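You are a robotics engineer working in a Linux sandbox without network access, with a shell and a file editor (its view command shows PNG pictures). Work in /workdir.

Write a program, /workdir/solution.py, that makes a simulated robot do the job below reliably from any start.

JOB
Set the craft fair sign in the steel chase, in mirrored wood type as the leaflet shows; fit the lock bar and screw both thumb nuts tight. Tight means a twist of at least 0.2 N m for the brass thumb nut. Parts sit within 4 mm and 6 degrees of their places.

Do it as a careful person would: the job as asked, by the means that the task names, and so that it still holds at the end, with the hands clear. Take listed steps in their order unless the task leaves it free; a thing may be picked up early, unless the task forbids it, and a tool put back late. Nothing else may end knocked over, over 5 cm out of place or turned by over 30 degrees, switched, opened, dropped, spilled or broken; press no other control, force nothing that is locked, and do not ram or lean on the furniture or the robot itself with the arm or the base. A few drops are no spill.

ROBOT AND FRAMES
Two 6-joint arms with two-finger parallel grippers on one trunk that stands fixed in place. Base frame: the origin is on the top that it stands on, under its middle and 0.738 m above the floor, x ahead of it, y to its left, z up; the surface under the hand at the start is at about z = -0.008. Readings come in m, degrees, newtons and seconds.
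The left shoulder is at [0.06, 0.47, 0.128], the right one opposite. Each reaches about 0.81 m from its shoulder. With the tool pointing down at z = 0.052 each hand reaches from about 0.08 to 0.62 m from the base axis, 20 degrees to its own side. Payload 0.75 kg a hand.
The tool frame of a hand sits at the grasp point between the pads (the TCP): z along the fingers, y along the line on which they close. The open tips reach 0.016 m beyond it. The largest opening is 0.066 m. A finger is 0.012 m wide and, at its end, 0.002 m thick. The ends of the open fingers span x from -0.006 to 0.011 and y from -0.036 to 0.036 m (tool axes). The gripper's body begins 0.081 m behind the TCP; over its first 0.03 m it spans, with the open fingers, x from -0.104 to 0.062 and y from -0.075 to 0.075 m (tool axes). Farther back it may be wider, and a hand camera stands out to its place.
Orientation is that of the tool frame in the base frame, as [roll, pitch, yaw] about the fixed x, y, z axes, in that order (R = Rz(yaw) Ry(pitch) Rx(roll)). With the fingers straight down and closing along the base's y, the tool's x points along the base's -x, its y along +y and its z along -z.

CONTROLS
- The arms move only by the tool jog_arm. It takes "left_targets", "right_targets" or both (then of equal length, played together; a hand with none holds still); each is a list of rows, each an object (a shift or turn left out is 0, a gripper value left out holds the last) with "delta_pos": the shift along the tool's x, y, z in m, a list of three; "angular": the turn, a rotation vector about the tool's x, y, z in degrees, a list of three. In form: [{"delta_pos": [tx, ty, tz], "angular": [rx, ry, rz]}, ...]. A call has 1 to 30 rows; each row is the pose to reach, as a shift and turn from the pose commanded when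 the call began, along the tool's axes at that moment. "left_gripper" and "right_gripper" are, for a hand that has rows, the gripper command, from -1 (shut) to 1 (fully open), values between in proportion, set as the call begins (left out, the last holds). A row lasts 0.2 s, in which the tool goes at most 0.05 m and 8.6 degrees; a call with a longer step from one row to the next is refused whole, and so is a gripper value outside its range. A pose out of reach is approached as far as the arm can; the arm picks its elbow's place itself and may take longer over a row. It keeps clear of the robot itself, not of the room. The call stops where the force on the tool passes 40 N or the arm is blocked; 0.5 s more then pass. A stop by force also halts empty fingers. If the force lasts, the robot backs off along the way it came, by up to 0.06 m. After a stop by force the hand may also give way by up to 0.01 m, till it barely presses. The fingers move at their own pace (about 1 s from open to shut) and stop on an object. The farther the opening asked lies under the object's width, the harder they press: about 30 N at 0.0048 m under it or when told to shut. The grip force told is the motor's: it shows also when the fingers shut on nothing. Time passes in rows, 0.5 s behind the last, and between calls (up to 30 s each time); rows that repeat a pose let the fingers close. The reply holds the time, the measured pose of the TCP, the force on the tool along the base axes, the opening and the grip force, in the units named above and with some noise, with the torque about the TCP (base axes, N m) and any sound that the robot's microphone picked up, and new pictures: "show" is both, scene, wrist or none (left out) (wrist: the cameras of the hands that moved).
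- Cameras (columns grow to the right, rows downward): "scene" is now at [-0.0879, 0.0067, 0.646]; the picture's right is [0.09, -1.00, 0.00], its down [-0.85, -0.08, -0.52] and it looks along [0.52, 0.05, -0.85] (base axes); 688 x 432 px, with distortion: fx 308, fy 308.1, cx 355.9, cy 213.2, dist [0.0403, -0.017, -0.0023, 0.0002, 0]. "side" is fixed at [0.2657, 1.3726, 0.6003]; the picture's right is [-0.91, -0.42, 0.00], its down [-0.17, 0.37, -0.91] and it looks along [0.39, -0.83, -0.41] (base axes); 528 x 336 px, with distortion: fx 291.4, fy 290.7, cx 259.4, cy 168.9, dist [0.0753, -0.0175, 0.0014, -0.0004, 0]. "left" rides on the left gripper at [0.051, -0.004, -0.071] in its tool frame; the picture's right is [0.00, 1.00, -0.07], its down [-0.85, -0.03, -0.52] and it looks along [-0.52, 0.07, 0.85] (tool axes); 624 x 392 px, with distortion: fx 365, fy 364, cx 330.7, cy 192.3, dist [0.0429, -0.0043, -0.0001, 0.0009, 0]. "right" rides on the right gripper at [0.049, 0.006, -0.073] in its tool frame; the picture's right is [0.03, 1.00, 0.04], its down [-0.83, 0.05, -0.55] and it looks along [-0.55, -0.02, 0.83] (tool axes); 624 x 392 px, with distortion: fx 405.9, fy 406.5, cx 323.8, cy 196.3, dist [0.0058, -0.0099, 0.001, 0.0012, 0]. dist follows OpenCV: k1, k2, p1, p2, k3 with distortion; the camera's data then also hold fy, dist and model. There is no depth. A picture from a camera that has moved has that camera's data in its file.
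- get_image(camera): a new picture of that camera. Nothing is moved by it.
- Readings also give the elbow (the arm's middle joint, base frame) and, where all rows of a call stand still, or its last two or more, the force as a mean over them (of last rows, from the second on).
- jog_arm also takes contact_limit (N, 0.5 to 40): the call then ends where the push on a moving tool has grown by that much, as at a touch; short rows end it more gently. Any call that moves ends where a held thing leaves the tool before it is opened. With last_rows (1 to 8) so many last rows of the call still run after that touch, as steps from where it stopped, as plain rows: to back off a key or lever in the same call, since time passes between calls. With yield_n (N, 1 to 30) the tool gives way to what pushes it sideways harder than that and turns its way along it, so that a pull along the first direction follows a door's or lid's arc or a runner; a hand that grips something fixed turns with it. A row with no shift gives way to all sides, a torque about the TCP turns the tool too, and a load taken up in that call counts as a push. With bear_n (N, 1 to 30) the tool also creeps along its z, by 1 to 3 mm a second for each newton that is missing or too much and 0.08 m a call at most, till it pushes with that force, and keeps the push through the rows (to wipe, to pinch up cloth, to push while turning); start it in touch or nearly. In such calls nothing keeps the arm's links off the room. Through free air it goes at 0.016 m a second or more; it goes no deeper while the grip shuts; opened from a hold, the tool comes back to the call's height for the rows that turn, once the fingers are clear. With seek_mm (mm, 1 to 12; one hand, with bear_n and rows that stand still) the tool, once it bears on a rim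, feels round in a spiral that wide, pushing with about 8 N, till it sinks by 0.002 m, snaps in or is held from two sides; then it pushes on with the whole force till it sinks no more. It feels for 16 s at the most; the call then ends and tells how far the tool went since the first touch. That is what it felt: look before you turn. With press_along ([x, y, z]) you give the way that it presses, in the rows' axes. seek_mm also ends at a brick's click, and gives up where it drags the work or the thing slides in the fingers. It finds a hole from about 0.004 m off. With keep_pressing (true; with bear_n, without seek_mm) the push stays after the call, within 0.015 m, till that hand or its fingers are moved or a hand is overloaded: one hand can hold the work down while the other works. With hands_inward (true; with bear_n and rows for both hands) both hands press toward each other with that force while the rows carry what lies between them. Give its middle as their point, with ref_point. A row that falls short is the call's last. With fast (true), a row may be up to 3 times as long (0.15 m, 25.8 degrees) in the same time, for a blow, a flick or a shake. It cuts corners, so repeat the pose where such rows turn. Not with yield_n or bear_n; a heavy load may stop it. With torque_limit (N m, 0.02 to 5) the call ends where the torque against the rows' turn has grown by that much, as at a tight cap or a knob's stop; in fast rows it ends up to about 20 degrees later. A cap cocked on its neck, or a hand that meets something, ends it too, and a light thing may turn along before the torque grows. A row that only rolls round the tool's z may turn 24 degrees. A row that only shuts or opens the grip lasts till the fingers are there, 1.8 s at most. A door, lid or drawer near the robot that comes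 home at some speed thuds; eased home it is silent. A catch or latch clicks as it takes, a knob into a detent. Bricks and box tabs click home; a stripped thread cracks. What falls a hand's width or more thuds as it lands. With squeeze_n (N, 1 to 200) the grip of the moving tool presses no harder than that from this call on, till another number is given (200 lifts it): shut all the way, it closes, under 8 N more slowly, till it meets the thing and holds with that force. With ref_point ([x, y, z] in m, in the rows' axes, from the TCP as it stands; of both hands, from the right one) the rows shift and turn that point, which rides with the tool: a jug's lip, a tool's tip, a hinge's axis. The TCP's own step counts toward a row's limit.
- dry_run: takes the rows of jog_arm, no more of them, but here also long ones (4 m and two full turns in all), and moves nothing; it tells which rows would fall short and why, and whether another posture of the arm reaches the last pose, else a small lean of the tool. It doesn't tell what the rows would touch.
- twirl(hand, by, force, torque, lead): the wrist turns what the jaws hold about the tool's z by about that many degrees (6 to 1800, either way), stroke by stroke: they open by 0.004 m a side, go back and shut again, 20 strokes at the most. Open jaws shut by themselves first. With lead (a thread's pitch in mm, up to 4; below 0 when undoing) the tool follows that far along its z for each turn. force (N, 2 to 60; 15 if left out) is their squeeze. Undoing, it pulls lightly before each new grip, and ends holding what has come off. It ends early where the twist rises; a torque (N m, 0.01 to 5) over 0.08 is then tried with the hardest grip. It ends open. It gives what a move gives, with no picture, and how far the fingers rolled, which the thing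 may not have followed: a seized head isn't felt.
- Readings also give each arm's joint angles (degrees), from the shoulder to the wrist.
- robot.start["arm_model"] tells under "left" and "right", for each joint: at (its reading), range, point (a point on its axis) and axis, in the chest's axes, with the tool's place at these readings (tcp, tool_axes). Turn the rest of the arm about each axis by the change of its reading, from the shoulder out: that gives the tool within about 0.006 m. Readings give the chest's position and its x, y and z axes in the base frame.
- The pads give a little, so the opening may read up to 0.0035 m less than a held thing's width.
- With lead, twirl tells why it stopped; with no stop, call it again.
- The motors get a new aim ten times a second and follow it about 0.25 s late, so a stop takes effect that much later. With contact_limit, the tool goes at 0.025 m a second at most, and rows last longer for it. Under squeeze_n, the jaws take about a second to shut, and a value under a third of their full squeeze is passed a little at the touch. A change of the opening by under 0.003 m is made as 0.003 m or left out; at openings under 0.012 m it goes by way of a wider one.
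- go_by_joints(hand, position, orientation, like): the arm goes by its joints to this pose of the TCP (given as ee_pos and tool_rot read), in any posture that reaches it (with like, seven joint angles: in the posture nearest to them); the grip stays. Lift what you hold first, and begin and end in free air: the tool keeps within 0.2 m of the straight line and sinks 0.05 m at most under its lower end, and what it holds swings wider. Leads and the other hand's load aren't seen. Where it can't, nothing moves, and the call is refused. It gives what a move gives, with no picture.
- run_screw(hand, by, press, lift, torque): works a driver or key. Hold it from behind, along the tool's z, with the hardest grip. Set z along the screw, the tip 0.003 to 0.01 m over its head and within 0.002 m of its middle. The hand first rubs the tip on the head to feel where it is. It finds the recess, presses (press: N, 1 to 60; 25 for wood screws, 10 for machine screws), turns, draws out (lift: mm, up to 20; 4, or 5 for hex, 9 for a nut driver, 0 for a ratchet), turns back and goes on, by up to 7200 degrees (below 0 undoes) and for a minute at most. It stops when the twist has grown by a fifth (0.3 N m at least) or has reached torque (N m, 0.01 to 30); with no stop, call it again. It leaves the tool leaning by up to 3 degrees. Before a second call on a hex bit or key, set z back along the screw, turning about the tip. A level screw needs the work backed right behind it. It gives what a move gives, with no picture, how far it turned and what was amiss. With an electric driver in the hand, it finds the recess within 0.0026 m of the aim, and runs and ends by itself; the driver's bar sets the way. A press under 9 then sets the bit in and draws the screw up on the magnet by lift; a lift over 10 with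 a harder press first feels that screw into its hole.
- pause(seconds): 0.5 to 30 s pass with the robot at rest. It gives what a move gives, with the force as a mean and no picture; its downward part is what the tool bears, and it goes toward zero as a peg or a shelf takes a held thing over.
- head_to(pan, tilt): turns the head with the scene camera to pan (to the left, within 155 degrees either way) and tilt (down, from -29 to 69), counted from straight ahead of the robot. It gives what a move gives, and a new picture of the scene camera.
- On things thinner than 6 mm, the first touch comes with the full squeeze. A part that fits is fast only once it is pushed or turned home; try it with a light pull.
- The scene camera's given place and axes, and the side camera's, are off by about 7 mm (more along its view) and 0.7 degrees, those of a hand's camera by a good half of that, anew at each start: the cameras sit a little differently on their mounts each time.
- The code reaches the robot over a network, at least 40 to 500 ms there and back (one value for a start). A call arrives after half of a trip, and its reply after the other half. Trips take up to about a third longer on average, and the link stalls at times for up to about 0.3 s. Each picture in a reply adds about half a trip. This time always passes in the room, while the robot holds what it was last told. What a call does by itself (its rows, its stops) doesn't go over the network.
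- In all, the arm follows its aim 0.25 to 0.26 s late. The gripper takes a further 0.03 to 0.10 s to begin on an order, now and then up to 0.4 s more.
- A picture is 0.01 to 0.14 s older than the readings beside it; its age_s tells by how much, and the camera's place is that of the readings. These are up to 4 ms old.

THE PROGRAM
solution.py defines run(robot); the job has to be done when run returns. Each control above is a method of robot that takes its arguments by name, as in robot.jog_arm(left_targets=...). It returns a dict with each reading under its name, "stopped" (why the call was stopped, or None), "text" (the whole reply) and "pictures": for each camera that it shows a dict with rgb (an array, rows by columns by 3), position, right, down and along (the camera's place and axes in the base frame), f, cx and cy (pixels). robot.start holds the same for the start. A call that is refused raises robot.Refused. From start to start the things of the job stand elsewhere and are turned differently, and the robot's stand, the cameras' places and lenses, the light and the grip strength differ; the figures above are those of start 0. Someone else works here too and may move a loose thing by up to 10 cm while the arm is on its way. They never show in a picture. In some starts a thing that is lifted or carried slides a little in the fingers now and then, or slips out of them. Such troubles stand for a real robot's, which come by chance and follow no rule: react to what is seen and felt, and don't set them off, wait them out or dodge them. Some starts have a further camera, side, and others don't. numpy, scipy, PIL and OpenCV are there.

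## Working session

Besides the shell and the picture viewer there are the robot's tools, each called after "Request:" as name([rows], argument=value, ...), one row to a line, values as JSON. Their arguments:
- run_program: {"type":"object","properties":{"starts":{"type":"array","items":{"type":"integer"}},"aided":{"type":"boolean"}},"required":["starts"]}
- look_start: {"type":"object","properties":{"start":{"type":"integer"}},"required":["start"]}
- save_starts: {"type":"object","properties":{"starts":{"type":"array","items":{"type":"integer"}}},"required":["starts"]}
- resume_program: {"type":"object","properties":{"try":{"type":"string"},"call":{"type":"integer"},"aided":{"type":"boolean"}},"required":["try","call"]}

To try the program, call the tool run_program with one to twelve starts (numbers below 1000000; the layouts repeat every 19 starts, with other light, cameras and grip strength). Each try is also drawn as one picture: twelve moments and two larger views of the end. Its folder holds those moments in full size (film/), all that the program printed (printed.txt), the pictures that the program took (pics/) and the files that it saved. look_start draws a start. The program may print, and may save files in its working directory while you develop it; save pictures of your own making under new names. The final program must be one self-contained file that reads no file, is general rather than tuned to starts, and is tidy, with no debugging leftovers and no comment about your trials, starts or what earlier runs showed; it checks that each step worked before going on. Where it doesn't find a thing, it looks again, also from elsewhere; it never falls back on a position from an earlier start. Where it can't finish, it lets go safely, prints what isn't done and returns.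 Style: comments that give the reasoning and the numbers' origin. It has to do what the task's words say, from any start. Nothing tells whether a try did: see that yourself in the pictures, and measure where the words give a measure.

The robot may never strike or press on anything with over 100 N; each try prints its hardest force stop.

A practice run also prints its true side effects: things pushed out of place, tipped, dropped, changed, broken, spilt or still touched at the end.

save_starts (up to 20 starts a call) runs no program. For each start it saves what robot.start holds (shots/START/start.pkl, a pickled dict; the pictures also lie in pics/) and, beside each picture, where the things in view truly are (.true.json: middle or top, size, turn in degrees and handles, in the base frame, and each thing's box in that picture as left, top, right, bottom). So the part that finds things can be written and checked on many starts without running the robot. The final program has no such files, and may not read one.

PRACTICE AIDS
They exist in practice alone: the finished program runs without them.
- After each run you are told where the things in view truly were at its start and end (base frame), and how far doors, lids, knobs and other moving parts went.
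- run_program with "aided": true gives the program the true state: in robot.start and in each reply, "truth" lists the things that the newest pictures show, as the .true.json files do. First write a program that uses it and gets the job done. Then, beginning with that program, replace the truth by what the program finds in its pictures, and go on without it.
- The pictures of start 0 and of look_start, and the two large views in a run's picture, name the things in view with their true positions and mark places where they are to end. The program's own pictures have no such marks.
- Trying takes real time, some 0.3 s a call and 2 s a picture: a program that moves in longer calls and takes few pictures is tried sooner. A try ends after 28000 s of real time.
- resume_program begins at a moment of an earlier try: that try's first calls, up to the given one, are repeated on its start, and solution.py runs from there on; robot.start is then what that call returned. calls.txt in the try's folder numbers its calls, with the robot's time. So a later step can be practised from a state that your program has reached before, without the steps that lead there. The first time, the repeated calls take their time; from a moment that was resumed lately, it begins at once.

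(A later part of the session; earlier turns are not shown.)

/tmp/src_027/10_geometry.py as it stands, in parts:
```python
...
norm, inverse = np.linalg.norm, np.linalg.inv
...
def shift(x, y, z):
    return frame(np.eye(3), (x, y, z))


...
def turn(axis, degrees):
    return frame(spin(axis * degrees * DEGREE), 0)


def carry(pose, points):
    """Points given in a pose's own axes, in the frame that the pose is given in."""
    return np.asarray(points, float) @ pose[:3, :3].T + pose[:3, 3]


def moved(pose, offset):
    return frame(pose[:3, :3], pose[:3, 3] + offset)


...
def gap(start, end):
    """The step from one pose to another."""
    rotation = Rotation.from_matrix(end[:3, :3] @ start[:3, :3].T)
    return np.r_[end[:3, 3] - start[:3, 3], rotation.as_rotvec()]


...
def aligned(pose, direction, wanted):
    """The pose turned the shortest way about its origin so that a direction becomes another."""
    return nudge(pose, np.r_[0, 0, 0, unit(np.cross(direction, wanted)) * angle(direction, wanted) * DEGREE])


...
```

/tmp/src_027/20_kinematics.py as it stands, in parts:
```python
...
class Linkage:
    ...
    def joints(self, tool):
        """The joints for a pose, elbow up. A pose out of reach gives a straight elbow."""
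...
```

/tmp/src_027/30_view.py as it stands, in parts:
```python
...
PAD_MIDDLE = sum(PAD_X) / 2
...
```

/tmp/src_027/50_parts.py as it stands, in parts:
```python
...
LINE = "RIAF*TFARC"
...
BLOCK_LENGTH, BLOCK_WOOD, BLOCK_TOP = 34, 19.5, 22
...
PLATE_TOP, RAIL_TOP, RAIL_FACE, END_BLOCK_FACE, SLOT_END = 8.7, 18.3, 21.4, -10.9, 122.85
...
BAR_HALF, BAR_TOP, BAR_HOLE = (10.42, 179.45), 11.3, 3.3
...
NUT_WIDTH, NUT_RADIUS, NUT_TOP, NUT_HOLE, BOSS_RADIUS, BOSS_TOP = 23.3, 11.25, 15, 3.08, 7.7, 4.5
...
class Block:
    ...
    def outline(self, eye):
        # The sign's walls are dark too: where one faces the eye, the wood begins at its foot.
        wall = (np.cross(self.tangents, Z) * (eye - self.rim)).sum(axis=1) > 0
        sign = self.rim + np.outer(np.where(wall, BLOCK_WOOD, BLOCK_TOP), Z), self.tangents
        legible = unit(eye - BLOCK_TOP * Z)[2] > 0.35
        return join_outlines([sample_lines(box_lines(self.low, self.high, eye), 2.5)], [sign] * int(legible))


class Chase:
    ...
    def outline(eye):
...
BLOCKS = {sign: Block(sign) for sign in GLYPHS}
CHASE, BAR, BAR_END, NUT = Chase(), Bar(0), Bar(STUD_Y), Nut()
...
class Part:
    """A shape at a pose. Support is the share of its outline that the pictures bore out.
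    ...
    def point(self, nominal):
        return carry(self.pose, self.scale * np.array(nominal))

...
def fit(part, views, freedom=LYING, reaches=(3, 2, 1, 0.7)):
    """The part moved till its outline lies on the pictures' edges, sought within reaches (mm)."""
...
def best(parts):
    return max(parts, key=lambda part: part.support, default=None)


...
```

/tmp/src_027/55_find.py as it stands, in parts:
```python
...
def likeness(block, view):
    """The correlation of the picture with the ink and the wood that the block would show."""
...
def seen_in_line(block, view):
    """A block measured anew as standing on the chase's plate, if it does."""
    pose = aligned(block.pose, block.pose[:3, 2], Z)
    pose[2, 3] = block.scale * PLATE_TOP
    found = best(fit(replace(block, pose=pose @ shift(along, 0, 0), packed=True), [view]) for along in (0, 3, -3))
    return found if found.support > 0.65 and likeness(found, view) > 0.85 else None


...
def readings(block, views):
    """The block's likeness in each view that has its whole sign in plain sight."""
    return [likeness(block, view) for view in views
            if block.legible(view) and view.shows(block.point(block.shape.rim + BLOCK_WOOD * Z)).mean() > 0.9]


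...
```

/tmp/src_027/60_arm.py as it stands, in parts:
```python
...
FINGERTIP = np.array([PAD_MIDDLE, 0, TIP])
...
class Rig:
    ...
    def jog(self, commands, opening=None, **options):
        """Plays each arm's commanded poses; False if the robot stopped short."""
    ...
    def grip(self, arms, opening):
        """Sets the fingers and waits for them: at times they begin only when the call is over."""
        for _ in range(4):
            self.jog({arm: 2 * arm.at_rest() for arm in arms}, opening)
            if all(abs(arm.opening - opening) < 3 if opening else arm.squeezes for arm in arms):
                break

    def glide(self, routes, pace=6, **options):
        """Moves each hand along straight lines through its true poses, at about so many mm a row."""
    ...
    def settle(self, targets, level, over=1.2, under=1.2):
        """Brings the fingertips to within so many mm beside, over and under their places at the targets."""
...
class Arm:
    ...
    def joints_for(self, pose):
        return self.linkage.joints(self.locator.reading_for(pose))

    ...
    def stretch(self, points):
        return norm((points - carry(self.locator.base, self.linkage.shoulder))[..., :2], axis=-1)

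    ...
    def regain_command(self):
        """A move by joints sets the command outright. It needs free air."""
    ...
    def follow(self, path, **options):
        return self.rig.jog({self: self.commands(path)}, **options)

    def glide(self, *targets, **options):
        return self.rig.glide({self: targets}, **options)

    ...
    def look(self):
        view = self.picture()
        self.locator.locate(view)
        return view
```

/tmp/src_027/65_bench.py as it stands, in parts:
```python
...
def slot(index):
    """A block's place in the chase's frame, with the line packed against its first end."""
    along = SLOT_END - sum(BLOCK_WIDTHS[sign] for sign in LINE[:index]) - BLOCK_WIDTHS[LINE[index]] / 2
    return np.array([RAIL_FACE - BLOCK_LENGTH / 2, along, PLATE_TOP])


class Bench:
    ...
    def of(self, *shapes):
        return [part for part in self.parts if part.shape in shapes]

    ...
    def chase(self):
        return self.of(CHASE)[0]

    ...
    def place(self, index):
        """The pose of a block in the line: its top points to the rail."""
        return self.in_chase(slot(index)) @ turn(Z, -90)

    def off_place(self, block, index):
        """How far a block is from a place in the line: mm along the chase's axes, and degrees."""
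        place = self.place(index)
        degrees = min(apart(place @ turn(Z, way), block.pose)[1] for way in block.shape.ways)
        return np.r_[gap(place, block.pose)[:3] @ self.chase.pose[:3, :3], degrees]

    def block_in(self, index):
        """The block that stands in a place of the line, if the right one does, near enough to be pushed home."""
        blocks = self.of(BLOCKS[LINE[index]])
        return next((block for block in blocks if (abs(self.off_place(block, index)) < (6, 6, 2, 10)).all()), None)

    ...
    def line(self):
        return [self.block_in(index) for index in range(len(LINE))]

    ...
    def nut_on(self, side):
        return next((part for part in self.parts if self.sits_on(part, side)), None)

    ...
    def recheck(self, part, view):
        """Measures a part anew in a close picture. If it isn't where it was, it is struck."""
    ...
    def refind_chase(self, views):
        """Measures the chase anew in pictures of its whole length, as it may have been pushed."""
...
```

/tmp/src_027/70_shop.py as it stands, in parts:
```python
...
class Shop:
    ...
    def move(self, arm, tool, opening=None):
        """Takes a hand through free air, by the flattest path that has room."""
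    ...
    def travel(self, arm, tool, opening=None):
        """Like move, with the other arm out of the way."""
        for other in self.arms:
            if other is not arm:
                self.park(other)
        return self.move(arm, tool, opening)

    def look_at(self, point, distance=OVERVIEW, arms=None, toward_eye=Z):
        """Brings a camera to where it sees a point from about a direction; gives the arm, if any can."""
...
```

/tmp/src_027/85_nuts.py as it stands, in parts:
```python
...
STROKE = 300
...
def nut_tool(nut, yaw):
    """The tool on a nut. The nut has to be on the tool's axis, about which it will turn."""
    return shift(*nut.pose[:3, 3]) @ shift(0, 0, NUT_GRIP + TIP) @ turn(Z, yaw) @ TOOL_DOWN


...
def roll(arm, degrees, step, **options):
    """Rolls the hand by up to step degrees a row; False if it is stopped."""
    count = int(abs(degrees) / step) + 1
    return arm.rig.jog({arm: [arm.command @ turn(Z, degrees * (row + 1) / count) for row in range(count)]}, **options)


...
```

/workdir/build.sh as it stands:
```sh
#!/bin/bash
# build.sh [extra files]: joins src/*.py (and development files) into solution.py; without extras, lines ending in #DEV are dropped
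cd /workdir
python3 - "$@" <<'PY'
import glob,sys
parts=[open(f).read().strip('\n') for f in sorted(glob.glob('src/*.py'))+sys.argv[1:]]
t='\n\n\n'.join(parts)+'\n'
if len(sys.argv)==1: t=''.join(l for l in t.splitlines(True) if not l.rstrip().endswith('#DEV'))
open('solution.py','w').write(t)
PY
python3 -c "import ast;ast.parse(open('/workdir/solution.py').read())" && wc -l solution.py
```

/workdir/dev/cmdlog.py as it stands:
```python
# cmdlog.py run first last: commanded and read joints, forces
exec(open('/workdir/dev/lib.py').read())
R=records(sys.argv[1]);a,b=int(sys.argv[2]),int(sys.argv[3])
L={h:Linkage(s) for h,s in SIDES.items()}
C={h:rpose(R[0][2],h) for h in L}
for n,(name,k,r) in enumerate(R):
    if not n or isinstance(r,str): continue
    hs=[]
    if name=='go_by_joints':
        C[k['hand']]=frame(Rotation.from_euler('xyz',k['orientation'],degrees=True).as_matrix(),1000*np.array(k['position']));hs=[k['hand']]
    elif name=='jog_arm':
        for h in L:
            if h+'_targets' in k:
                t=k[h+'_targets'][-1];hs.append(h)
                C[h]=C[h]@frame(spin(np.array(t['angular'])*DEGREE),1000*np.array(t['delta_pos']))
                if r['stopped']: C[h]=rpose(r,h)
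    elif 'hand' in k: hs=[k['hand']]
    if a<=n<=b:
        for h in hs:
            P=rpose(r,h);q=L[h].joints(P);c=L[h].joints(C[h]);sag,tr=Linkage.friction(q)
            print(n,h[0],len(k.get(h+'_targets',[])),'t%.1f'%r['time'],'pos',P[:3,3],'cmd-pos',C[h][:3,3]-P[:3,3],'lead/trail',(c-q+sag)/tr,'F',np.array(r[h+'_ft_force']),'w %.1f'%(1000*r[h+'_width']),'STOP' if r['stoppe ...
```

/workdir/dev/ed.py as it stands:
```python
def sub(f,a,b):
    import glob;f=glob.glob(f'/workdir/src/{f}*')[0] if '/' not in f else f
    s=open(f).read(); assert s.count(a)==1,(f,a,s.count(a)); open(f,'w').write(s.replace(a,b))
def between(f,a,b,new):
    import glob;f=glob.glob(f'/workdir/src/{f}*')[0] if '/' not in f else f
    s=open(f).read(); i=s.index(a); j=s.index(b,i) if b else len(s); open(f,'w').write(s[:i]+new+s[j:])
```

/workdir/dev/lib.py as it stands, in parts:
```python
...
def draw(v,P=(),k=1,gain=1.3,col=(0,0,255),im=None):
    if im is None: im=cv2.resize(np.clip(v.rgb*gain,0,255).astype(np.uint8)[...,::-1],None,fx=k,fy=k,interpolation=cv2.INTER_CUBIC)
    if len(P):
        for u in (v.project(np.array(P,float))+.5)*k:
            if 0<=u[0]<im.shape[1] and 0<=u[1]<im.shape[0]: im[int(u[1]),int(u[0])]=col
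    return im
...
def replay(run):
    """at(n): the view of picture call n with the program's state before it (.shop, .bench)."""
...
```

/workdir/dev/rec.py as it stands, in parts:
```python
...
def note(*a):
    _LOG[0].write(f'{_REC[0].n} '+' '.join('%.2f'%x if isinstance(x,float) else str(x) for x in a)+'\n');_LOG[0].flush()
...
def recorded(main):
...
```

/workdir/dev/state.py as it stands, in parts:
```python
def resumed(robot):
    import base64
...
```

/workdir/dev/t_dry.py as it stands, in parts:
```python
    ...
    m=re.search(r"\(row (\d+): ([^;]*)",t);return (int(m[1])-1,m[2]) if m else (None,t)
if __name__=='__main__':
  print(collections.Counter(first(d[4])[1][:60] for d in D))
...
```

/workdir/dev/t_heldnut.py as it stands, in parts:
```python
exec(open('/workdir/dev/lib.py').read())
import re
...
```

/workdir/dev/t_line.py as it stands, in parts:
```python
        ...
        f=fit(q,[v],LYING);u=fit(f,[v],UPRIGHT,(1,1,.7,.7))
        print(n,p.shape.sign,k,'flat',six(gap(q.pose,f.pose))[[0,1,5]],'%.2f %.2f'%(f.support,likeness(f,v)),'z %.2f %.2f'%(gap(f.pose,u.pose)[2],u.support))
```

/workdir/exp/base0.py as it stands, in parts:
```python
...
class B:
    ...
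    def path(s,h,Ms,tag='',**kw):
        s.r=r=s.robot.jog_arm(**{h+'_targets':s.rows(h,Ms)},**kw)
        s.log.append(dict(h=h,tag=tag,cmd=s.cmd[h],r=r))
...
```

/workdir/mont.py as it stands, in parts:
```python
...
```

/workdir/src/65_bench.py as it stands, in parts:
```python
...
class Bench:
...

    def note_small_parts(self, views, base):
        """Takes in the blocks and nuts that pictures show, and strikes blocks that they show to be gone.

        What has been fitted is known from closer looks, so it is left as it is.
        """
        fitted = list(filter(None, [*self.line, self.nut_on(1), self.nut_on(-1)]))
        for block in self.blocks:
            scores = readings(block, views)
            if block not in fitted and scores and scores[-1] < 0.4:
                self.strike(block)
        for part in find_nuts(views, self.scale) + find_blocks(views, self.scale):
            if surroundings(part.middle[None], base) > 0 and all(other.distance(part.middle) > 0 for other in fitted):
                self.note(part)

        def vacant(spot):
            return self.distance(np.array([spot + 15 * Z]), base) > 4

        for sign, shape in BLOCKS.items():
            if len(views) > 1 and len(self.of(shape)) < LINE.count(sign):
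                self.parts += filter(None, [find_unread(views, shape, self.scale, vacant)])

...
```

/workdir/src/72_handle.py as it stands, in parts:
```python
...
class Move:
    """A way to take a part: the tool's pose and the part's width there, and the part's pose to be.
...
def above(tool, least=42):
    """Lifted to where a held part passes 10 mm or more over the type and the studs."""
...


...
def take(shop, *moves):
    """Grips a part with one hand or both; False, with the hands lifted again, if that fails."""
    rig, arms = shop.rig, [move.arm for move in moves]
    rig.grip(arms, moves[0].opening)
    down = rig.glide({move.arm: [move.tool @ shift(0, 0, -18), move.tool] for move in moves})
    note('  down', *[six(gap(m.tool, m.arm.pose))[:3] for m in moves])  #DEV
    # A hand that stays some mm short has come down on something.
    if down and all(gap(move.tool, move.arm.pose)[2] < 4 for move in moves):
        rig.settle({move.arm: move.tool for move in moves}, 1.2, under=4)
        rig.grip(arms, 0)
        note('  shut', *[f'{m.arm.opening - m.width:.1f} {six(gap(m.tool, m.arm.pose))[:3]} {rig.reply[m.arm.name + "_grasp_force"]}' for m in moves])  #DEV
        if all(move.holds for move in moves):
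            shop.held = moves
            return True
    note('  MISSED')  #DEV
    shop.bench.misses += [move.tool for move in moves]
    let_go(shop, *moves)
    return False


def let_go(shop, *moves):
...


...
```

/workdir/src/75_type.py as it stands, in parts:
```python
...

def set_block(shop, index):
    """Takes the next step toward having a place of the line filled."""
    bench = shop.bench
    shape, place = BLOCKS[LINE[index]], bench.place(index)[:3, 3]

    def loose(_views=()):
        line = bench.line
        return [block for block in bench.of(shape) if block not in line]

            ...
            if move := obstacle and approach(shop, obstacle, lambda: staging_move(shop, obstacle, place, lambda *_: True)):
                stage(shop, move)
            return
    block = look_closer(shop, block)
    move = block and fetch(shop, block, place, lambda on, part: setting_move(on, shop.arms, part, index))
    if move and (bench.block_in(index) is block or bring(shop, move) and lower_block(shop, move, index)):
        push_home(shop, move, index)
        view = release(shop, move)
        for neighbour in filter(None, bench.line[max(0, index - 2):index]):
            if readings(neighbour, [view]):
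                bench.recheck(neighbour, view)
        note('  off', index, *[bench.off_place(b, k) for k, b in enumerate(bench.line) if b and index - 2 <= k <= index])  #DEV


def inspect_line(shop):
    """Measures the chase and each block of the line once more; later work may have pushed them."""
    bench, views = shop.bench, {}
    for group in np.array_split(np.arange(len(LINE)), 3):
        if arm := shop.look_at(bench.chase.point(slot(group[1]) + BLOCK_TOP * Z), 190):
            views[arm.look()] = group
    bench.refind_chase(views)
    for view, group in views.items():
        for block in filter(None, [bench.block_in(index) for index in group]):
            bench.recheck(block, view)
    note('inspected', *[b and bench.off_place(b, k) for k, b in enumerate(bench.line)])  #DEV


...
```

```bash
cd /workdir && cat > dev/t_f.py <<'EOF'
exec(open('/workdir/dev/lib.py').read())
ims=[]
for run,n in (('028_start103',263),('028_start102',484)):
    at=replay(run)
    n=min(at.calls,key=lambda k:abs(k-n));v=at(n);b=v.bench
    im=draw(v,k=1)
    for i in range(5):
        blk=b.block_in(i)
        pose = aligned(blk.pose, blk.pose[:3, 2], Z)
        f = best(fit(replace(blk, pose=pose @ shift(along, 0, 0), packed=True), [v]) for along in (0, 3, -3))
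        print(run,n,i,'%.2f %.2f'%(f.support,likeness(f,v)),readings(blk,[v]))
        im=draw(v,f.outline(v)[0],im=im)
    ims.append(im)
cv2.imwrite('v/a.png',np.hstack(ims))
EOF
python3 dev/t_f.py
```

```text
028_start103 263 0 0.92 0.97 [np.float64(0.9675737227488501)]
028_start103 263 1 0.90 0.97 [np.float64(0.9695444222607457)]
028_start103 263 2 0.92 0.97 [np.float64(0.9715522818851007)]
028_start103 263 3 0.88 0.00 []
028_start103 263 4 0.89 0.98 []
028_start102 484 0 0.99 0.98 [np.float64(0.8653053203777616)]
028_start102 484 1 0.99 0.99 [np.float64(0.9345852551742044)]
028_start102 484 2 0.97 0.98 [np.float64(0.9432988198186474)]
028_start102 484 3 0.98 0.00 []
028_start102 484 4 0.91 0.00 []
```

View /workdir/v/a.png

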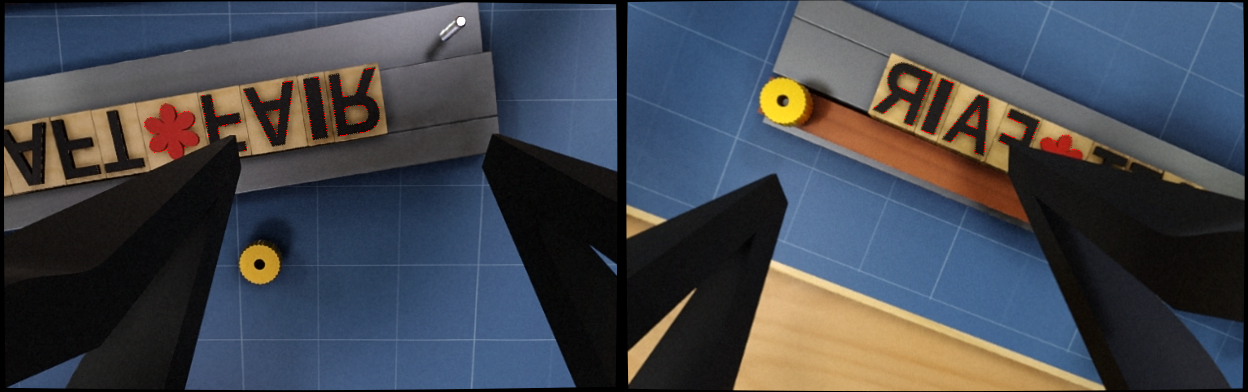

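```bash
cd /workdir && awk '$1>=478' runs/028_start111/notes.txt | grep -av "  chase" | cut -c1-420; python3 dev/cmdlog.py 028_start111 492 508 | cut -c1-200; awk '$1>=515 && $1<=580' runs/028_start101/notes.txt | grep -av "  chase" | cut -c1-150 | head -40
```

```text
480   nut [-0.09 -0.12] 2.80 0.54
484   stroke 149.12 0.06 [1.8, 3.8, 7.9] [ 0.28  0.08 -2.37]
487   nut [-0.06 -0.12] 2.11 0.47
493   stroke 148.97 0.10 [4.1, 7.3, 8.8] [ 0.03  0.46 -2.62]
496   nut [-0.07 -0.11] 1.27 0.45
500   stroke 148.97 -0.01 [0.3, -0.3, 4.4] [ 0.02  0.95 -3.54]
502   > jog_arm stopped in row 7 (right hand): the force on the tool passed its limit at 40 N (the readings are from after the stop); the commanded pose is now the measured one
503   nut [ 0.   -0.08] 0.45 0.11
504   > jog_arm right hand out of reach, approached as far as the arm can: row 17 (row 17: joint 6 at its end (1 is at the shoulder); short by 0.002 m and 10.0 degrees)
507   > jog_arm right hand out of reach, approached as far as the arm can: row 1 (row 1: joint 6 at its end (1 is at the shoulder); short by 0.001 m and 10.0 degrees)
507   stroke 175.25 0.03 [0.3, 1.2, 1.7] [0.75 2.38 6.86]
510   nut [-0.04 -0.02] 0.64 0.29
517   twist 0.18 lag 0.13 [-0.04  0.03] 21.50
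518   twist 0.25 lag 0.19 [-0.01  0.01] 21.50
519   twist 0.32 lag 0.28 [ 0.12 -0.12] 21.50
520   twist 0.36 lag 0.33 [-0.08 -0.25] 21.80
521   twist 0.43 lag 0.40 [-0.13 -0.28] 21.80
533   whole chase [-0.05  0.11 -0.06] 0.90
533 inspected [-0.16  0.06 -0.    0.12] [-0.26 -0.05 -0.    0.11] [-0.49 -0.14 -0.    0.02] [-0.62 -0.23 -0.    0.25] [-0.78 -0.11 -0.    0.12] [-0.67 -0.16 -0.    0.04] [-0.81 -0.21 -0.    0.1 ] [-0.78 -0.19 -0.    0.04] [-0.75 -0.36  0.    0.07] [-0.09 -2.6  -0.    1.08]
534 end: sim 1464.20 real 1380.54 cpu 62.24
492 r 1 t1362.4 pos [281.   -6.6  55.3] cmd-pos [0.63 0.91 1.41] lead/trail [-0.08  1.09  1.33  0.   -1.87 -0.09] F [ 2.3  4.7 10.3] w 22.2 
493 r 30 t1372.3 pos [281.5  -6.4  54.1] cmd-pos [0.13 0.71 2.61] lead/trail [-0.03  1.07  0.82  0.45 -0.13  3.89] F [4.1 7.3 8.8] w 21.5 
494 r 2 t1373.7 pos [281.1  -7.   53.3] cmd-pos [ 1.92  3.66 13.78] lead/trail [ 0.11  0.07 -0.63 -0.5   0.66 -0.84] F [-0.5 -1.2 -2.5] w 34.8 
495 r 14 t1377.5 pos [281.7  -7.1  53.7] cmd-pos [ 1.32  3.76 13.38] lead/trail [-0.01  0.05 -0.36  0.9   0.22 -3.11] F [-0.7 -1.9 -2. ] w 34.8 
496 r 1 t1378.8 pos [281.9  -7.   53.7] cmd-pos [ 1.32  2.97 12.96] lead/trail [ 0.05 -0.03  0.12  0.09 -0.05 -1.74] F [-0.8 -1.5 -2. ] w 34.8 
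497 r 1 t1380.5 pos [281.1  -6.5  53.9] cmd-pos [ 0.97  3.26 12.83] lead/trail [ 0.22  0.01  0.04  0.41 -0.04 -0.47] F [ 1.2  3.2 -0.3] w 34.8 
498 r 2 t1381.9 pos [281.3  -6.4  53.6] cmd-pos [ 1.32  2.96 13.27] lead/trail [-0.12  0.07 -0.4   0.58  1.13  0.35] F [3.  5.4 0.9] w 22.2 
499 r 1 t1383.0 pos [281.2  -6.3  53.5] cmd-pos [0.63 0.91 1.4 ] lead/trail [-0.08  1.09  1.32  0.   -1.87 -0.09] F [ 2.1  3.9 12.3] w 22.2 
500 r 30 t1393.4 pos [281.5  -5.9  52.4] cmd-pos [0.33 0.51 2.5 ] lead/trail [-0.3   1.24  0.23  0.72  1.23  1.68] F [ 0.3 -0.3  4.4] w 21.5 
501 r 2 t1394.8 pos [281.   -6.2  51.1] cmd-pos [ 2.04  3.4  14.26] lead/trail [-0.04 -0.02 -0.54 -0.49  0.82 -0.98] F [ 3.9  7.1 -0.5] w 34.8 
502 r 14 t1397.0 pos [261.6  -0.3  51.2] cmd-pos [0. 0. 0.] lead/trail [0.   1.37 0.93 0.   0.   0.  ] F [1.2 0.9 0.7] w 34.8 STOP
503 r 1 t1398.3 pos [261.6  -0.3  51.4] cmd-pos [ 1.44  3.18 12.66] lead/trail [-0.01  0.02  0.03  0.03 -0.09 -0.62] F [ 1.4  3.3 -4.4] w 34.8 
504 r 20 t1403.0 pos [281.8  -5.   61.1] cmd-pos [3.02 0.78 0.9 ] lead/trail [   -0.65     2.1     -2.15    -2.39     4.32 -1913.94] F [-5.1 -8.3 -2.3] w 34.8 
505 r 2 t1404.4 pos [282.3  -4.5  62. ] cmd-pos [ 5.82  1.84 12.91] lead/trail [    0.04     0.87    -3.19    -8.04     5.53 -1913.31] F [-2.8 -3.8 -1.2] w 21.5 
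506 r 1 t1405.7 pos [282.3  -4.4  61.9] cmd-pos [4.28 0.83 2.28] lead/trail [   -0.29     1.8     -1.69    -5.39     2.83 -1912.  ] F [1.8 3.5 1.7] w 21.5 
507 r 30 t1407.0 pos [282.3  -4.4  61.9] cmd-pos [4.28 0.83 2.28] lead/trail [  -0.07    1.79   -1.67   -6.03    2.78 -146.85] F [0.3 1.2 1.7] w 21.5 
508 r 2 t1408.4 pos [283.7  -3.   64.4] cmd-pos [ 2.35  2.63 12.83] lead/trail [   0.3     0.8    -2.86   -2.66    5.73 -149.3 ] F [ 1.6  1.2 -4.4] w 34.4 
520   whole chase [-0.6   0.09 -0.25] 0.84
520 inspected [-0.46 -0.02  0.    0.01] [-0.48 -0.15 -0.    0.13] [-0.43 -0.37 -0.    0.04] [-0.34 -0.65 -0.    0.16] [-0.37 -0.32 -0.    0.01] [-0.27
520 move thumb nut [ 86. -17.  22.] 2 left False [-125. -104.    0.] tilt 0 2
522   GONE
522 move thumb nut [  55. -179.   22.] 2 right True [ -71. -164.   27.] tilt 0 2
526   GONE
526 move thumb nut [  70. -176.    8.] 0 right True [ -71. -164.   27.] tilt 0 0
528   GONE
530 search [  68. -178.    0.]
530 move thumb nut [ 137. -178.    8.] 0 right False [  37. -193.    0.] tilt 13 13
534   down [-0.53 -0.44 -2.46]
535   shut -0.4 [-0.53 -0.51 -3.43] 33.1
538   held [ 0.27 -0.04 -2.63  0.07 -0.58  0.02] 0.90
542   placed True [-0.59  0.13  0.   -0.    0.    0.  ]
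542 move thumb nut [  36. -192.    8.] 0 right True [ -71. -164.   27.] tilt 0 0
546   down [ 0.33  1.21 -0.9 ]
548   shut -1.3 [-0.37 -1.31 -1.07] 32.9
550   > jog_arm stopped in row 16 (right hand): the held thing left the tool; the commanded pose is now the measured one
550   PUT AWAY [0.0]
560   whole chase [-0.11 -0.06  0.05] 0.74
560 inspected [-0.34  0.03  0.    0.02] [-0.34 -0.08 -0.    0.05] [-0.33 -0.33 -0.    0.09] [-0.28 -0.54 -0.    0.18] [-0.27 -0.37 -0.    0.11] [-0.22
562 search [  2. -80.   0.]
564 search [ -18. -116.    0.]
564 move thumb nut [  21. -187.    8.] 0 right True [ -71. -164.   27.] tilt 0 0
569   down [-0.47  0.26 -1.07]
570   shut -0.4 [-0.27  0.47 -1.16] 32.7
573   held [-0.24 -0.16 -0.96  0.66  0.47  0.  ] 0.93
575   held [ 0.09  0.03 -0.13 -0.07  0.02  0.  ] 0.94
580   over stud [-0.44  0.15  1.29]
```

```bash
cd /workdir && cat > dev/t_pull.py <<'EOF'
exec(open('/workdir/dev/lib.py').read())
import re
from multiprocessing import Pool
def one(d):
    run=os.path.basename(d);L=[l.split() for l in open(d+'/notes.txt',errors='ignore')]
    tw=[(int(l[0]),float(l[2]),float(l[4])) for l in L if len(l)>2 and l[1]=='twist']
    if not tw: return []
    at=replay(run);out=[];groups=[]
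    for t in tw:
        if groups and groups[-1][-1][0]==t[0]-1: groups[-1].append(t)
        else: groups.append([t])
    for g in groups:
        n=g[0][0];name,k,r=at.R[n];h='left' if 'left_targets' in k else 'right'
        shop=at.shop(n-1);arm=shop.arms[h=='right'];tip=carry(arm.pose,FINGERTIP)
        nut=min(shop.bench.of(NUT),key=lambda p:norm(p.middle-tip))
        g=np.array(g);off=np.mean(g[:,2]-g[:,1])
        loc=carry(inverse(arm.pose),nut.middle)
        out.append((run,n,h,at.R[n-1][2][h+'_grasp_force'],tip[2]-shop.bench.scale*(PLATE_TOP+BAR_TOP),loc[0],loc[1],g[:,2].max()-off,g[-1,2]<g[:,2].max()-.01,len(g)))
    return out
if __name__=='__main__':
    with Pool(4) as p: R=sum(p.map(one,sorted(glob.glob('/workdir/runs/02[678]_*'))),[])
    for r in sorted(R,key=lambda r:r[3]):
        if r[8]: print('%s %d %s F%.0f tipz %.1f x %.1f y %.1f peak %.2f slip %d n %d'%r)
    print('no slip', [(round(r[3]),round(r[4],1),round(r[7],2)) for r in sorted(R,key=lambda r:r[3]) if not r[8]])
EOF
nproc; python3 dev/t_pull.py | sed 's/np.float64//g; s/[()]//g'
```

```text
2
027_start22 373 left F20 tipz 5.9 x 2.3 y 0.1 peak 0.33 slip 1 n 7
027_start22 503 right F20 tipz 6.8 x 2.6 y 0.1 peak 0.37 slip 1 n 3
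027_start22 513 right F20 tipz 5.6 x 3.6 y 0.1 peak 0.34 slip 1 n 5
027_start22 491 right F20 tipz 5.4 x 3.5 y 0.2 peak 0.33 slip 1 n 3
027_start22 342 left F21 tipz 4.5 x 2.4 y -0.1 peak 0.36 slip 1 n 9
028_start110 537 left F22 tipz 3.4 x 2.6 y 0.1 peak 0.31 slip 1 n 3
028_start110 429 left F22 tipz 3.6 x 2.4 y 0.4 peak 0.28 slip 1 n 6
028_start110 442 left F22 tipz 6.5 x 3.6 y 0.5 peak 0.27 slip 1 n 6
028_start110 549 left F23 tipz 10.9 x 3.5 y 0.0 peak 0.29 slip 1 n 7
028_start110 562 left F23 tipz 4.5 x 3.1 y -0.1 peak 0.28 slip 1 n 9
027_start29 509 left F23 tipz 4.9 x 2.6 y -1.0 peak 0.33 slip 1 n 3
027_start23 460 right F24 tipz 6.2 x 0.1 y -0.0 peak 0.35 slip 1 n 4
027_start23 487 right F24 tipz 6.5 x 3.1 y 0.0 peak 0.32 slip 1 n 5
027_start23 472 right F24 tipz 7.5 x 2.7 y 0.2 peak 0.34 slip 1 n 9
027_start30 491 right F24 tipz 4.6 x 2.6 y 0.3 peak 0.34 slip 1 n 9
028_start105 403 left F24 tipz 4.8 x 3.1 y 0.2 peak 0.36 slip 1 n 2
028_start105 428 left F24 tipz 7.8 x 1.9 y -0.1 peak 0.34 slip 1 n 9
028_start105 549 left F24 tipz 6.9 x 3.1 y 0.1 peak 0.33 slip 1 n 8
027_start30 353 left F25 tipz 7.9 x 2.5 y -0.1 peak 0.36 slip 1 n 5
027_start30 367 left F25 tipz 5.3 x 2.2 y 0.1 peak 0.35 slip 1 n 5
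027_start30 509 right F25 tipz 9.8 x -0.3 y 0.2 peak 0.24 slip 1 n 6
027_start30 524 right F25 tipz 6.8 x 2.7 y 0.1 peak 0.34 slip 1 n 6
027_start30 381 left F25 tipz 8.1 x 1.4 y 0.0 peak 0.31 slip 1 n 9
026_start17 331 left F28 tipz 4.7 x 2.5 y 0.0 peak 0.44 slip 1 n 6
026_start17 470 right F28 tipz 4.3 x 2.9 y 0.1 peak 0.40 slip 1 n 9
026_start17 319 left F28 tipz 7.7 x -0.2 y -0.1 peak 0.36 slip 1 n 5
028_start108 343 left F29 tipz 4.8 x 2.6 y 0.0 peak 0.39 slip 1 n 4
028_start108 331 left F29 tipz 3.1 x 3.3 y -0.1 peak 0.42 slip 1 n 3
027_start25 805 right F29 tipz 4.1 x 2.9 y -0.1 peak 0.32 slip 1 n 3
028_start108 353 left F30 tipz 6.6 x 2.9 y -0.0 peak 0.42 slip 1 n 4
028_start97 397 left F30 tipz 6.5 x 3.0 y -0.0 peak 0.38 slip 1 n 3
026_start0 484 right F30 tipz 5.7 x 1.6 y 0.2 peak 0.44 slip 1 n 6
026_start0 374 left F30 tipz 5.8 x 2.7 y -0.2 peak 0.38 slip 1 n 6
026_start0 499 right F30 tipz 4.9 x 3.1 y -0.1 peak 0.39 slip 1 n 6
027_start25 812 right F30 tipz 5.8 x 1.6 y -0.1 peak 0.37 slip 1 n 3
027_start25 820 right F30 tipz 5.9 x 3.0 y -0.0 peak 0.39 slip 1 n 3
028_start97 406 left F30 tipz 5.2 x 2.8 y -0.0 peak 0.41 slip 1 n 3
026_start13 329 left F30 tipz 3.6 x 2.7 y 0.3 peak 0.33 slip 1 n 3
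028_start97 418 left F30 tipz 7.7 x 0.9 y 0.1 peak 0.44 slip 1 n 4
026_start0 511 right F30 tipz 5.1 x 3.6 y -0.2 peak 0.32 slip 1 n 6
026_start1 446 right F31 tipz 6.3 x 2.2 y -0.2 peak 0.42 slip 1 n 5
027_start20 339 left F32 tipz 5.9 x 2.6 y 0.2 peak 0.43 slip 1 n 6
027_start20 369 left F32 tipz 4.9 x 2.5 y -0.1 peak 0.38 slip 1 n 7
027_start20 354 left F32 tipz 7.1 x 2.8 y 0.1 peak 0.38 slip 1 n 6
027_start20 494 right F32 tipz 7.6 x 2.2 y -0.2 peak 0.41 slip 1 n 7
026_start3 366 left F32 tipz 6.7 x 2.9 y 0.2 peak 0.41 slip 1 n 8
028_start113 370 left F33 tipz 6.2 x 3.1 y -0.0 peak 0.37 slip 1 n 4
026_start4 625 left F33 tipz 6.8 x 3.2 y -0.1 peak 0.38 slip 1 n 3
026_start4 600 left F33 tipz 4.7 x 2.7 y -0.0 peak 0.40 slip 1 n 9
026_start4 618 left F33 tipz 5.3 x 3.3 y 0.1 peak 0.38 slip 1 n 2
028_start109 404 left F33 tipz 7.0 x 2.9 y -0.0 peak 0.42 slip 1 n 7
028_start112 403 left F33 tipz 7.2 x 1.3 y -0.1 peak 0.37 slip 1 n 4
027_start19 437 right F33 tipz 6.1 x 3.8 y -0.3 peak 0.39 slip 1 n 6
028_start112 389 left F33 tipz 6.7 x 2.5 y 0.2 peak 0.32 slip 1 n 5
027_start19 452 right F33 tipz 8.0 x 3.5 y -0.1 peak 0.34 slip 1 n 6
026_start3 351 left F33 tipz 2.6 x 2.9 y 0.1 peak 0.38 slip 1 n 9
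027_start24 473 left F33 tipz 6.0 x 3.9 y -0.0 peak 0.41 slip 1 n 7
026_start3 490 right F34 tipz 4.8 x 2.7 y 0.2 peak 0.34 slip 1 n 2
no slip [20, 5.8, 0.34, 21, 4.3, 0.37, 24, 10.4, 0.49, 24, 6.5, 0.36, 24, 6.3, 0.36, 24, 5.9, 0.45, 24, 4.9, 0.36, 25, 6.5, 0.39, 25, 8.9, 0.44, 27, 7.6, 0.47, 27, 7.1, 0.35, 28, 6.2, 0.44, 28, 8.8, 0.4, 28, 6.6, 0.36, 29, 5.1, 0.42, 30, 6.4, 0.33, 30, 6.8, 0.4, 30, 6.2, 0.36, 30, 8.5, 0.48, 30, 5.1, 0.42, 30, 5.5, 0.41, 31, 4.0, 0.46, 31, 6.8, 0.41, 32, 7.1, 0.38, 32, 4.4, 0.43, 32, 5.6, 0.39, 33, 10.1, 0.44, 33, 4.8, 0.5, 33, 3.8, 0.4, 33, 5.0, 0.46, 33, 6.6, 0.41, 33, 6.7, 0.42, 33, 5.8, 0.45, 33, 4.8, 0.42, 33, 4.1, 0.29, 33, 8.3, 0.43, 33, 4.0, 0.44, 33, 10.1, 0.4, 33, 6.6, 0.4, 33, 8.9, 0.46, 33, 5.6, 0.44, 33, 6.2, 0.49, 33, 6.3, 0.47, 33, 5.7, 0.29, 33, 9.2, 0.44, 33, 4.6, 0.44, 33, 6.2, 0.46, 33, 7.7, 0.42, 33, 5.7, 0.46, 33, 5.3, 0.51, 33, 5.5, 0.45, 33, 6.9, 0.38]
```

```bash
cd /workdir && awk '$1>=92 && $1<=125' runs/028_start103/notes.txt | grep -av "  chase" | cut -c1-130; cat > dev/t_f.py <<'EOF'
exec(open('/workdir/dev/lib.py').read())
ims=[]
for run,n in (('028_start103',99),('027_start28',118)):
    at=replay(run)
    n=min(at.calls,key=lambda k:abs(k-n));v=at(n);b=v.bench
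    im=draw(v,k=1)
    for i in range(2):
        blk=b.block_in(i)
        pose = aligned(blk.pose, blk.pose[:3, 2], Z)
        f = best(fit(replace(blk, pose=pose @ shift(along, 0, 0), packed=True), [v]) for along in (0, 3, -3))
        print(run,n,i,'%.2f %.2f'%(f.support,likeness(f,v)),readings(blk,[v]),b.off_place(f,i))
        im=draw(v,f.outline(v)[0],im=im)
    print([(t['name'],t['tilt']) for t in v.truth if ' i ' in t['name']])
    ims.append(im)
cv2.imwrite('v/a.png',np.hstack(ims))
EOF
python3 dev/t_f.py
```

```text
93   held [-0.55 -0.16  0.68  0.45 -0.11  0.22] 0.83
95   low [-4.15 -3.43  0.55]
96   home [-0.54 -1.39  0.44] [-1.0, -1.3, 3.4]
99   placed True [-0.41 -1.36 -0.   -0.   -0.    0.02]
99   off 2 [-0.69  0.17 -0.    0.09] [-0.6  -1.39 -0.    0.06]
99 IN THE WAY letter A
99 move letter A [-40.  78.  21.] 0 left False [ 37. 119.   0.] tilt 0 0
103   down [ 0.13  1.49 -1.22]
105   shut -1.1 [ 0.34 -1.22 -1.45] 33.7
108   held [ 1.05 -0.21 -2.02  0.57 -0.2   0.39] 0.82
112   placed True [-0.74  0.42 -0.    0.    0.   -0.12]
112 move letter I [-44. 101.  23.] 6 left True [-43. 101.   9.] tilt 5 4
116   down [-0.84 -0.04  0.44]
117   shut -1.1 [-0.96 -0.25  0.35] 32.7
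118   home [-0.05 -1.68  0.53] [1.8, -4.0, 11.4]
121   placed True [ 0.03 -1.86 -0.   -0.   -0.    0.04]
121   off 1 [-0.69  0.17 -0.    0.09] [-0.18 -2.54 -0.    0.02]
121 move letter A [ 36. 119.  12.] 0 left True [-39.  80.   9.] tilt 0 0
125   down [-0.63  0.61 -0.57]
028_start103 99 0 0.99 0.00 [] [-0.21 -3.14 -0.    0.12]
028_start103 99 1 0.60 0.00 [np.float64(0.9025181687638107)] [-0.43  2.31 -0.    0.01]
[]
027_start28 118 0 0.99 0.00 [] [ 0.66 -2.8  -0.    0.08]
027_start28 118 1 0.59 0.91 [np.float64(0.8691515962739728)] [ 0.53 -0.54 -0.    0.53]
[('letter i block', 0)]
```

View /workdir/v/a.png

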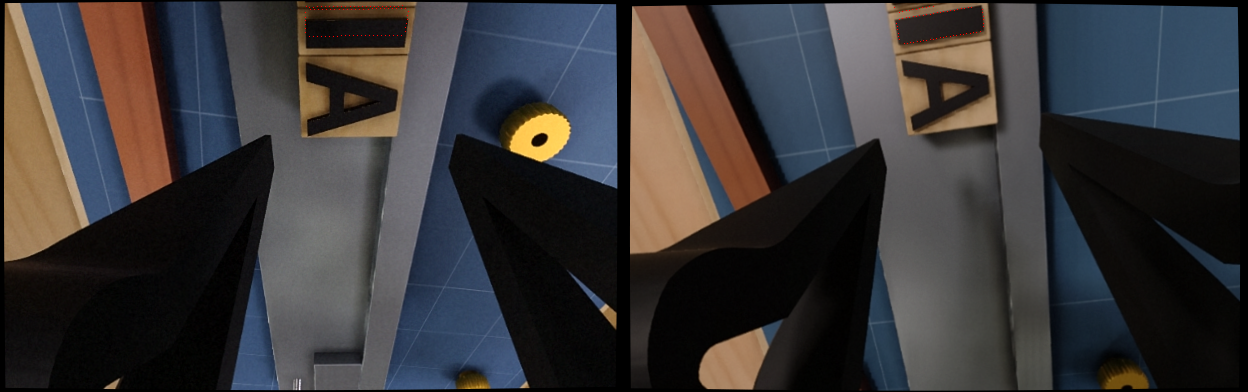

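```bash
cd /workdir && python3 - <<'EOF'
exec(open('dev/ed.py').read())
sub('65','''    def note_small_parts(self, views, base):''','''    def note_in_line(self, index, views):
        """Takes in the right block as standing in its place of the line, if a picture shows that."""
        guess = self.block_in(index) or Part(BLOCKS[LINE[index]], self.place(index), self.scale)
        for view in sorted(views, key=lambda view: norm(view.eye - guess.middle)):
            if found := readings(guess, [view]) and seen_in_line(guess, view):
                self.note(replace(found, packed=False))
                return True
        return False

    def note_small_parts(self, views, base):''')
sub('65','''        fitted = list(filter(None, [*self.line''','''        for index, block in enumerate(self.line):
            if not block:
                self.note_in_line(index, views)
        fitted = list(filter(None, [*self.line''')
sub('75','''def set_block(shop, index):''','''def check_place(shop, index, views):
    """Measures the block in a place of the line. If the views don't show it there, it gets a look of its own."""
    bench = shop.bench
    if not bench.note_in_line(index, views) and (view := look_at_place(shop, index)):
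        if not bench.note_in_line(index, [view]) and (block := bench.block_in(index)):
            bench.recheck(block, view)


def look_at_place(shop, index):
    arm = shop.look_at(shop.bench.chase.point(slot(index) + BLOCK_TOP * Z), 190)
    return arm and arm.look()


def set_block(shop, index):''')
sub('75','''        for neighbour in filter(None, bench.line[max(0, index - 2):index]):
            if readings(neighbour, [view]):
                bench.recheck(neighbour, view)
''','''        for near, neighbour in enumerate(bench.line):
            if near == index or index - 2 <= near < index and neighbour and readings(neighbour, [view]):
                check_place(shop, near, [view])
''')
between('75','''    bench, views = shop.bench, {}''','''    note('inspected\'''','''    bench = shop.bench
    views = list(filter(None, [look_at_place(shop, index) for index in (1, 4, 8)]))
    bench.refind_chase(views)
    for index in range(len(LINE)):
        check_place(shop, index, views)
''')
sub('85','''NUT_GRIP = 4
''','''NUT_GRIP = 5
''')
sub('85','''        roll(arm, -STROKE / 2 - arm.linkage.sense * arm.joints[5], 23)
''','''        # The push and the thread take the fingertips down to where they could swing into the bar.
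        if (sunk := gap(arm.pose, move.tool)[2]) > 1.5:
            arm.follow([arm.joints_for(moved(arm.pose, sunk * Z))])
        if not roll(arm, -STROKE / 2 - arm.linkage.sense * arm.joints[5], 23):
            break
''')
EOF
./build.sh dev/rec.py; cat dev/mkstate.py dev/x.py; tail -5 runs/028_start110/calls.txt; grep -n "" runs/028_start110/calls.txt | sed -n '570,574p'
```

```text
2627 solution.py
# mkstate.py run call -> dev/state.py with resumed(robot), the program's state after that call
exec(open('/workdir/dev/lib.py').read())
import base64
at=replay(sys.argv[1]);n=int(sys.argv[2]);s=at.snap(n+1);c=at.R[n][2]['snap'][2] if n+1<len(at.R) else s[2]
open('/workdir/dev/state.py','w').write(f'''def resumed(robot):
    import base64
    shop=Shop(robot);restore(shop,*_pickle.loads(base64.b64decode({base64.b64encode(pickle.dumps((s,c)))!r})));return shop
''')
def main(robot):
    import re
    shop=Shop(robot);rig=shop.rig
    for arm in 2*shop.arms:
        if not arm.in_step: arm.command=shop.parking(arm);arm.regain_command()
    out=[]
    def dry(arm,poses,tag):
        steps=[gap(np.eye(4),inverse(arm.command)@p) for p in poses]
        try: t=robot.robot.dry_run(**{arm.name+'_targets':[{"delta_pos":(s[:3]/1000).tolist(),"angular":(s[3:]/DEGREE).tolist()} for s in steps]})['text']
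        except robot.Refused as e: t=str(e)
        out.append((arm.name,tag,arm.opening,np.array(poses),t))
    L,R=shop.arms
    rig.grip([L,R],45)
    def pose(c,r,az,z,yaw,tilt,side=0): return shift(*c,0)@turn(Z,az)@shift(r,0,z)@turn(Y,-tilt)@turn(X,side)@turn(Z,yaw)@TOOL_DOWN
    yaws=(-160,-135,-90,-45,0,45,90,135,160)
    for az,z,yaw,tilt in itertools.product((-70,-45,-20,0,35),(12,25,40,60,100),yaws,(0,15,35)):
        dry(L,[pose((60,470),r,az,z,yaw,tilt) for r in range(280,105,-6)],('foot',az,z,yaw,tilt,0))
    for az,z,yaw,side in itertools.product((-45,0),(15,40),yaws,(-30,30)):
        dry(L,[pose((60,470),r,az,z,yaw,0,side) for r in range(280,105,-6)],('foot',az,z,yaw,0,side))
    for az,z,yaw,tilt in itertools.product((0,30,60),(12,40,90),range(0,360,45),(-15,0,25)):
        dry(L,[pose((0,0),r,az,z,yaw,tilt) for r in range(260,55,-7)],('pole',az,z,yaw,tilt,0))
    for az,z,yaw in itertools.product((45,0),(15,40),yaws):
        dry(R,[pose((60,-470),r,az,z,yaw,0) for r in range(280,105,-6)],('foot',az,z,yaw,0,0))
    rig.grip([L,R],66)
    for az,z,yaw in itertools.product((-45,0),(12,40,100),yaws):
        dry(L,[pose((60,470),r,az,z,yaw,0) for r in range(280,105,-6)],('foot',az,z,yaw,0,0))
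    _pickle.dump(out,open('dry.pkl','wb'))
run=recorded(main)
576 1267.5 s jog_arm
577 1268.5 s jog_arm
578 1270.8 s jog_arm
579 1271.7 s jog_arm
580 1276.5 s jog_arm
570:570 1254.9 s jog_arm
571:571 1256.0 s jog_arm
572:572 1258.3 s jog_arm
573:573 1259.3 s go_by_joints
574:574 1264.1 s jog_arm
```

```bash
cd /workdir && grep -ah "torque grew" runs/028_start110/notes.txt | head -2; python3 dev/mkstate.py 028_start110 579 && cat > dev/x.py <<'EOF'
def main(robot):
    shop=resumed(robot);rig,bench=shop.rig,shop.bench;out=[]
    def yaws(): return [(np.round(t['centre'],4).tolist(),t['yaw']) for t in rig.reply.get('truth',[]) if 'nut' in t['name']]
    for side in (1,-1):
        nut=bench.nut_on(side);arm=min(shop.arms,key=lambda arm: arm.stretch(nut.middle))
        wb=STROKE/2+arm.linkage.sense*arm.joints_for(nut_tool(nut,0))[5]
        move=Move(arm,nut,nut_tool(nut,wb),nut.scale*NUT_WIDTH)
        shop.travel(arm,above(move.tool),move.opening);bench.recheck(nut,arm.look());arm.glide(nut_tool(nut,wb),pace=4)
        def regrip():
            rig.grip([arm],move.opening);bench.recheck(nut,arm.look());note('truth',yaws())
            rig.settle({arm:nut_tool(nut,wb)@shift(-PAD_MIDDLE,0,0)},.8,2,3);rig.grip([arm],0)
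        def log(tag):
            s=arm.linkage.sense;c=s*arm.linkage.joints(arm.command)[5];q=s*arm.joints[5]
            out.append((side,tag,c,q,rig.reply[arm.name+'_moment'][2],arm.opening))
        regrip()
        for cyc,(n,d) in enumerate(((8,.5),(12,-.5),(12,.5),(12,-.5),(12,.5),(8,-.5))):
            for _ in range(n): rig.jog({arm:[arm.command@turn(Z,d)]});log(cyc)
        for lim in (.1,.15,.2,.25,.3):
            regrip();q0=arm.joints[5];c0=arm.linkage.joints(arm.command)[5]
            rig.jog({arm:[arm.command@turn(Z,.35*(k+1)) for k in range(30)]},torque_limit=lim)
            note('limit',lim,'lag0',arm.linkage.sense*(c0-q0),'moved',arm.linkage.sense*(arm.joints[5]-q0),rig.reply[arm.name+'_moment'][2],str(rig.reply['stopped'])[:90])
        rig.grip([arm],move.opening);arm.look();note('truth',yaws());let_go(shop,move)
        arm.regain_command()
        for cyc,(n,d) in enumerate(((6,.5),(6,-.5),(6,.5),(6,-.5))):
            for _ in range(n): rig.jog({arm:[arm.command@turn(Z,d)]});log(10+cyc)
    _pickle.dump(out,open('hys.pkl','wb'))
run=recorded(main)
EOF
./build.sh dev/rec.py dev/state.py dev/x.py
```

```text
406   > jog_arm stopped in row 5 (left hand): the torque grew by the amount asked; the commanded pose is now the measured one
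529   > jog_arm stopped in row 6 (left hand): the torque grew by the amount asked; the commanded pose is now the measured one
2661 solution.py
```

Request:
resume_program(try="028_start110", call=579, aided=true)

```text
start 110: the program ran to its end; ended at 1571 s after 252 calls; force stops 0; side effects: none; picture: runs/029_start110/film.png
truly, at the start (base frame, m): steel type chase middle [0.327, 0.199, 0.026], turned -89.0 degrees; letter r block middle [0.178, -0.186, 0.01], turned 105.0 degrees; letter i block middle [0.183, 0.595, 0.016], turned -61.0 degrees; letter a block middle [0.274, 0.579, 0.022], turned -46.0 degrees; letter f block middle [0.331, 0.458, 0.022], turned 157.0 degrees; flower block middle [0.376, -0.034, 0.022], turned -146.0 degrees; letter t block middle [0.366, 0.59, 0.022], turned 95.0 degrees; letter f block middle [0.368, -0.204, 0.022], turned 24.0 degrees; letter a block middle [0.227, 0.516, 0.022], turned 9.0 degrees; letter r block middle [0.283, -0.256, 0.012], turned 39.0 degrees; letter c block middle [0.334, -0.136, 0.022], turned -86.0 degrees; lock bar middle [0.236, 0.198, 0.016], turned 92.0 degrees; brass thumb nut middle [0.509, 0.36, 0.018], turned 115.0 degrees; brass thumb nut middle [0.477, 0.235, 0.018], turned -116.0 degrees; purple t-shirt middle [0.352, -0.365, 0.031], its own corners (two of the hem, then the upper outer ends) [[0.265, -0.375, 0.0], [0.339, -0.36, 0.0], [0.4, -0.463, 0.0], [0.292, -0.291, 0.0]], the middle of its top edge [0.441, -0.389, 0.0], 21% lying open; blue work board middle [0.371, 0.2, 0.005], turned -89.0 degrees
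truly, at the end (base frame, m): steel type chase middle [0.327, 0.199, 0.026], turned -89.0 degrees; letter r block middle [0.329, 0.309, 0.031], turned -89.0 degrees; letter i block middle [0.33, 0.289, 0.031], turned 91.0 degrees; letter a block middle [0.332, 0.144, 0.031], turned -89.0 degrees; letter f block middle [0.33, 0.244, 0.031], turned -89.0 degrees; flower block middle [0.331, 0.218, 0.031], turned 91.0 degrees; letter t block middle [0.331, 0.19, 0.031], turned -89.0 degrees; letter f block middle [0.331, 0.168, 0.031], turned -89.0 degrees; letter a block middle [0.33, 0.268, 0.031], turned -89.0 degrees; letter r block middle [0.332, 0.116, 0.031], turned -89.0 degrees; letter c block middle [0.332, 0.09, 0.031], turned -89.0 degrees; lock bar middle [0.302, 0.199, 0.026], turned 91.0 degrees; brass thumb nut middle [0.3, 0.363, 0.039], turned 130.0 degrees; brass thumb nut middle [0.304, 0.035, 0.039], turned 157.0 degrees; blue work board middle [0.371, 0.2, 0.005], turned -89.0 degrees; purple t-shirt middle [0.352, -0.365, 0.031], its own corners (two of the hem, then the upper outer ends) [[0.265, -0.375, 0.0], [0.339, -0.36, 0.0], [0.4, -0.463, 0.0], [0.292, -0.291, 0.0]], the middle of its top edge [0.441, -0.389, 0.0], 21% lying open
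```

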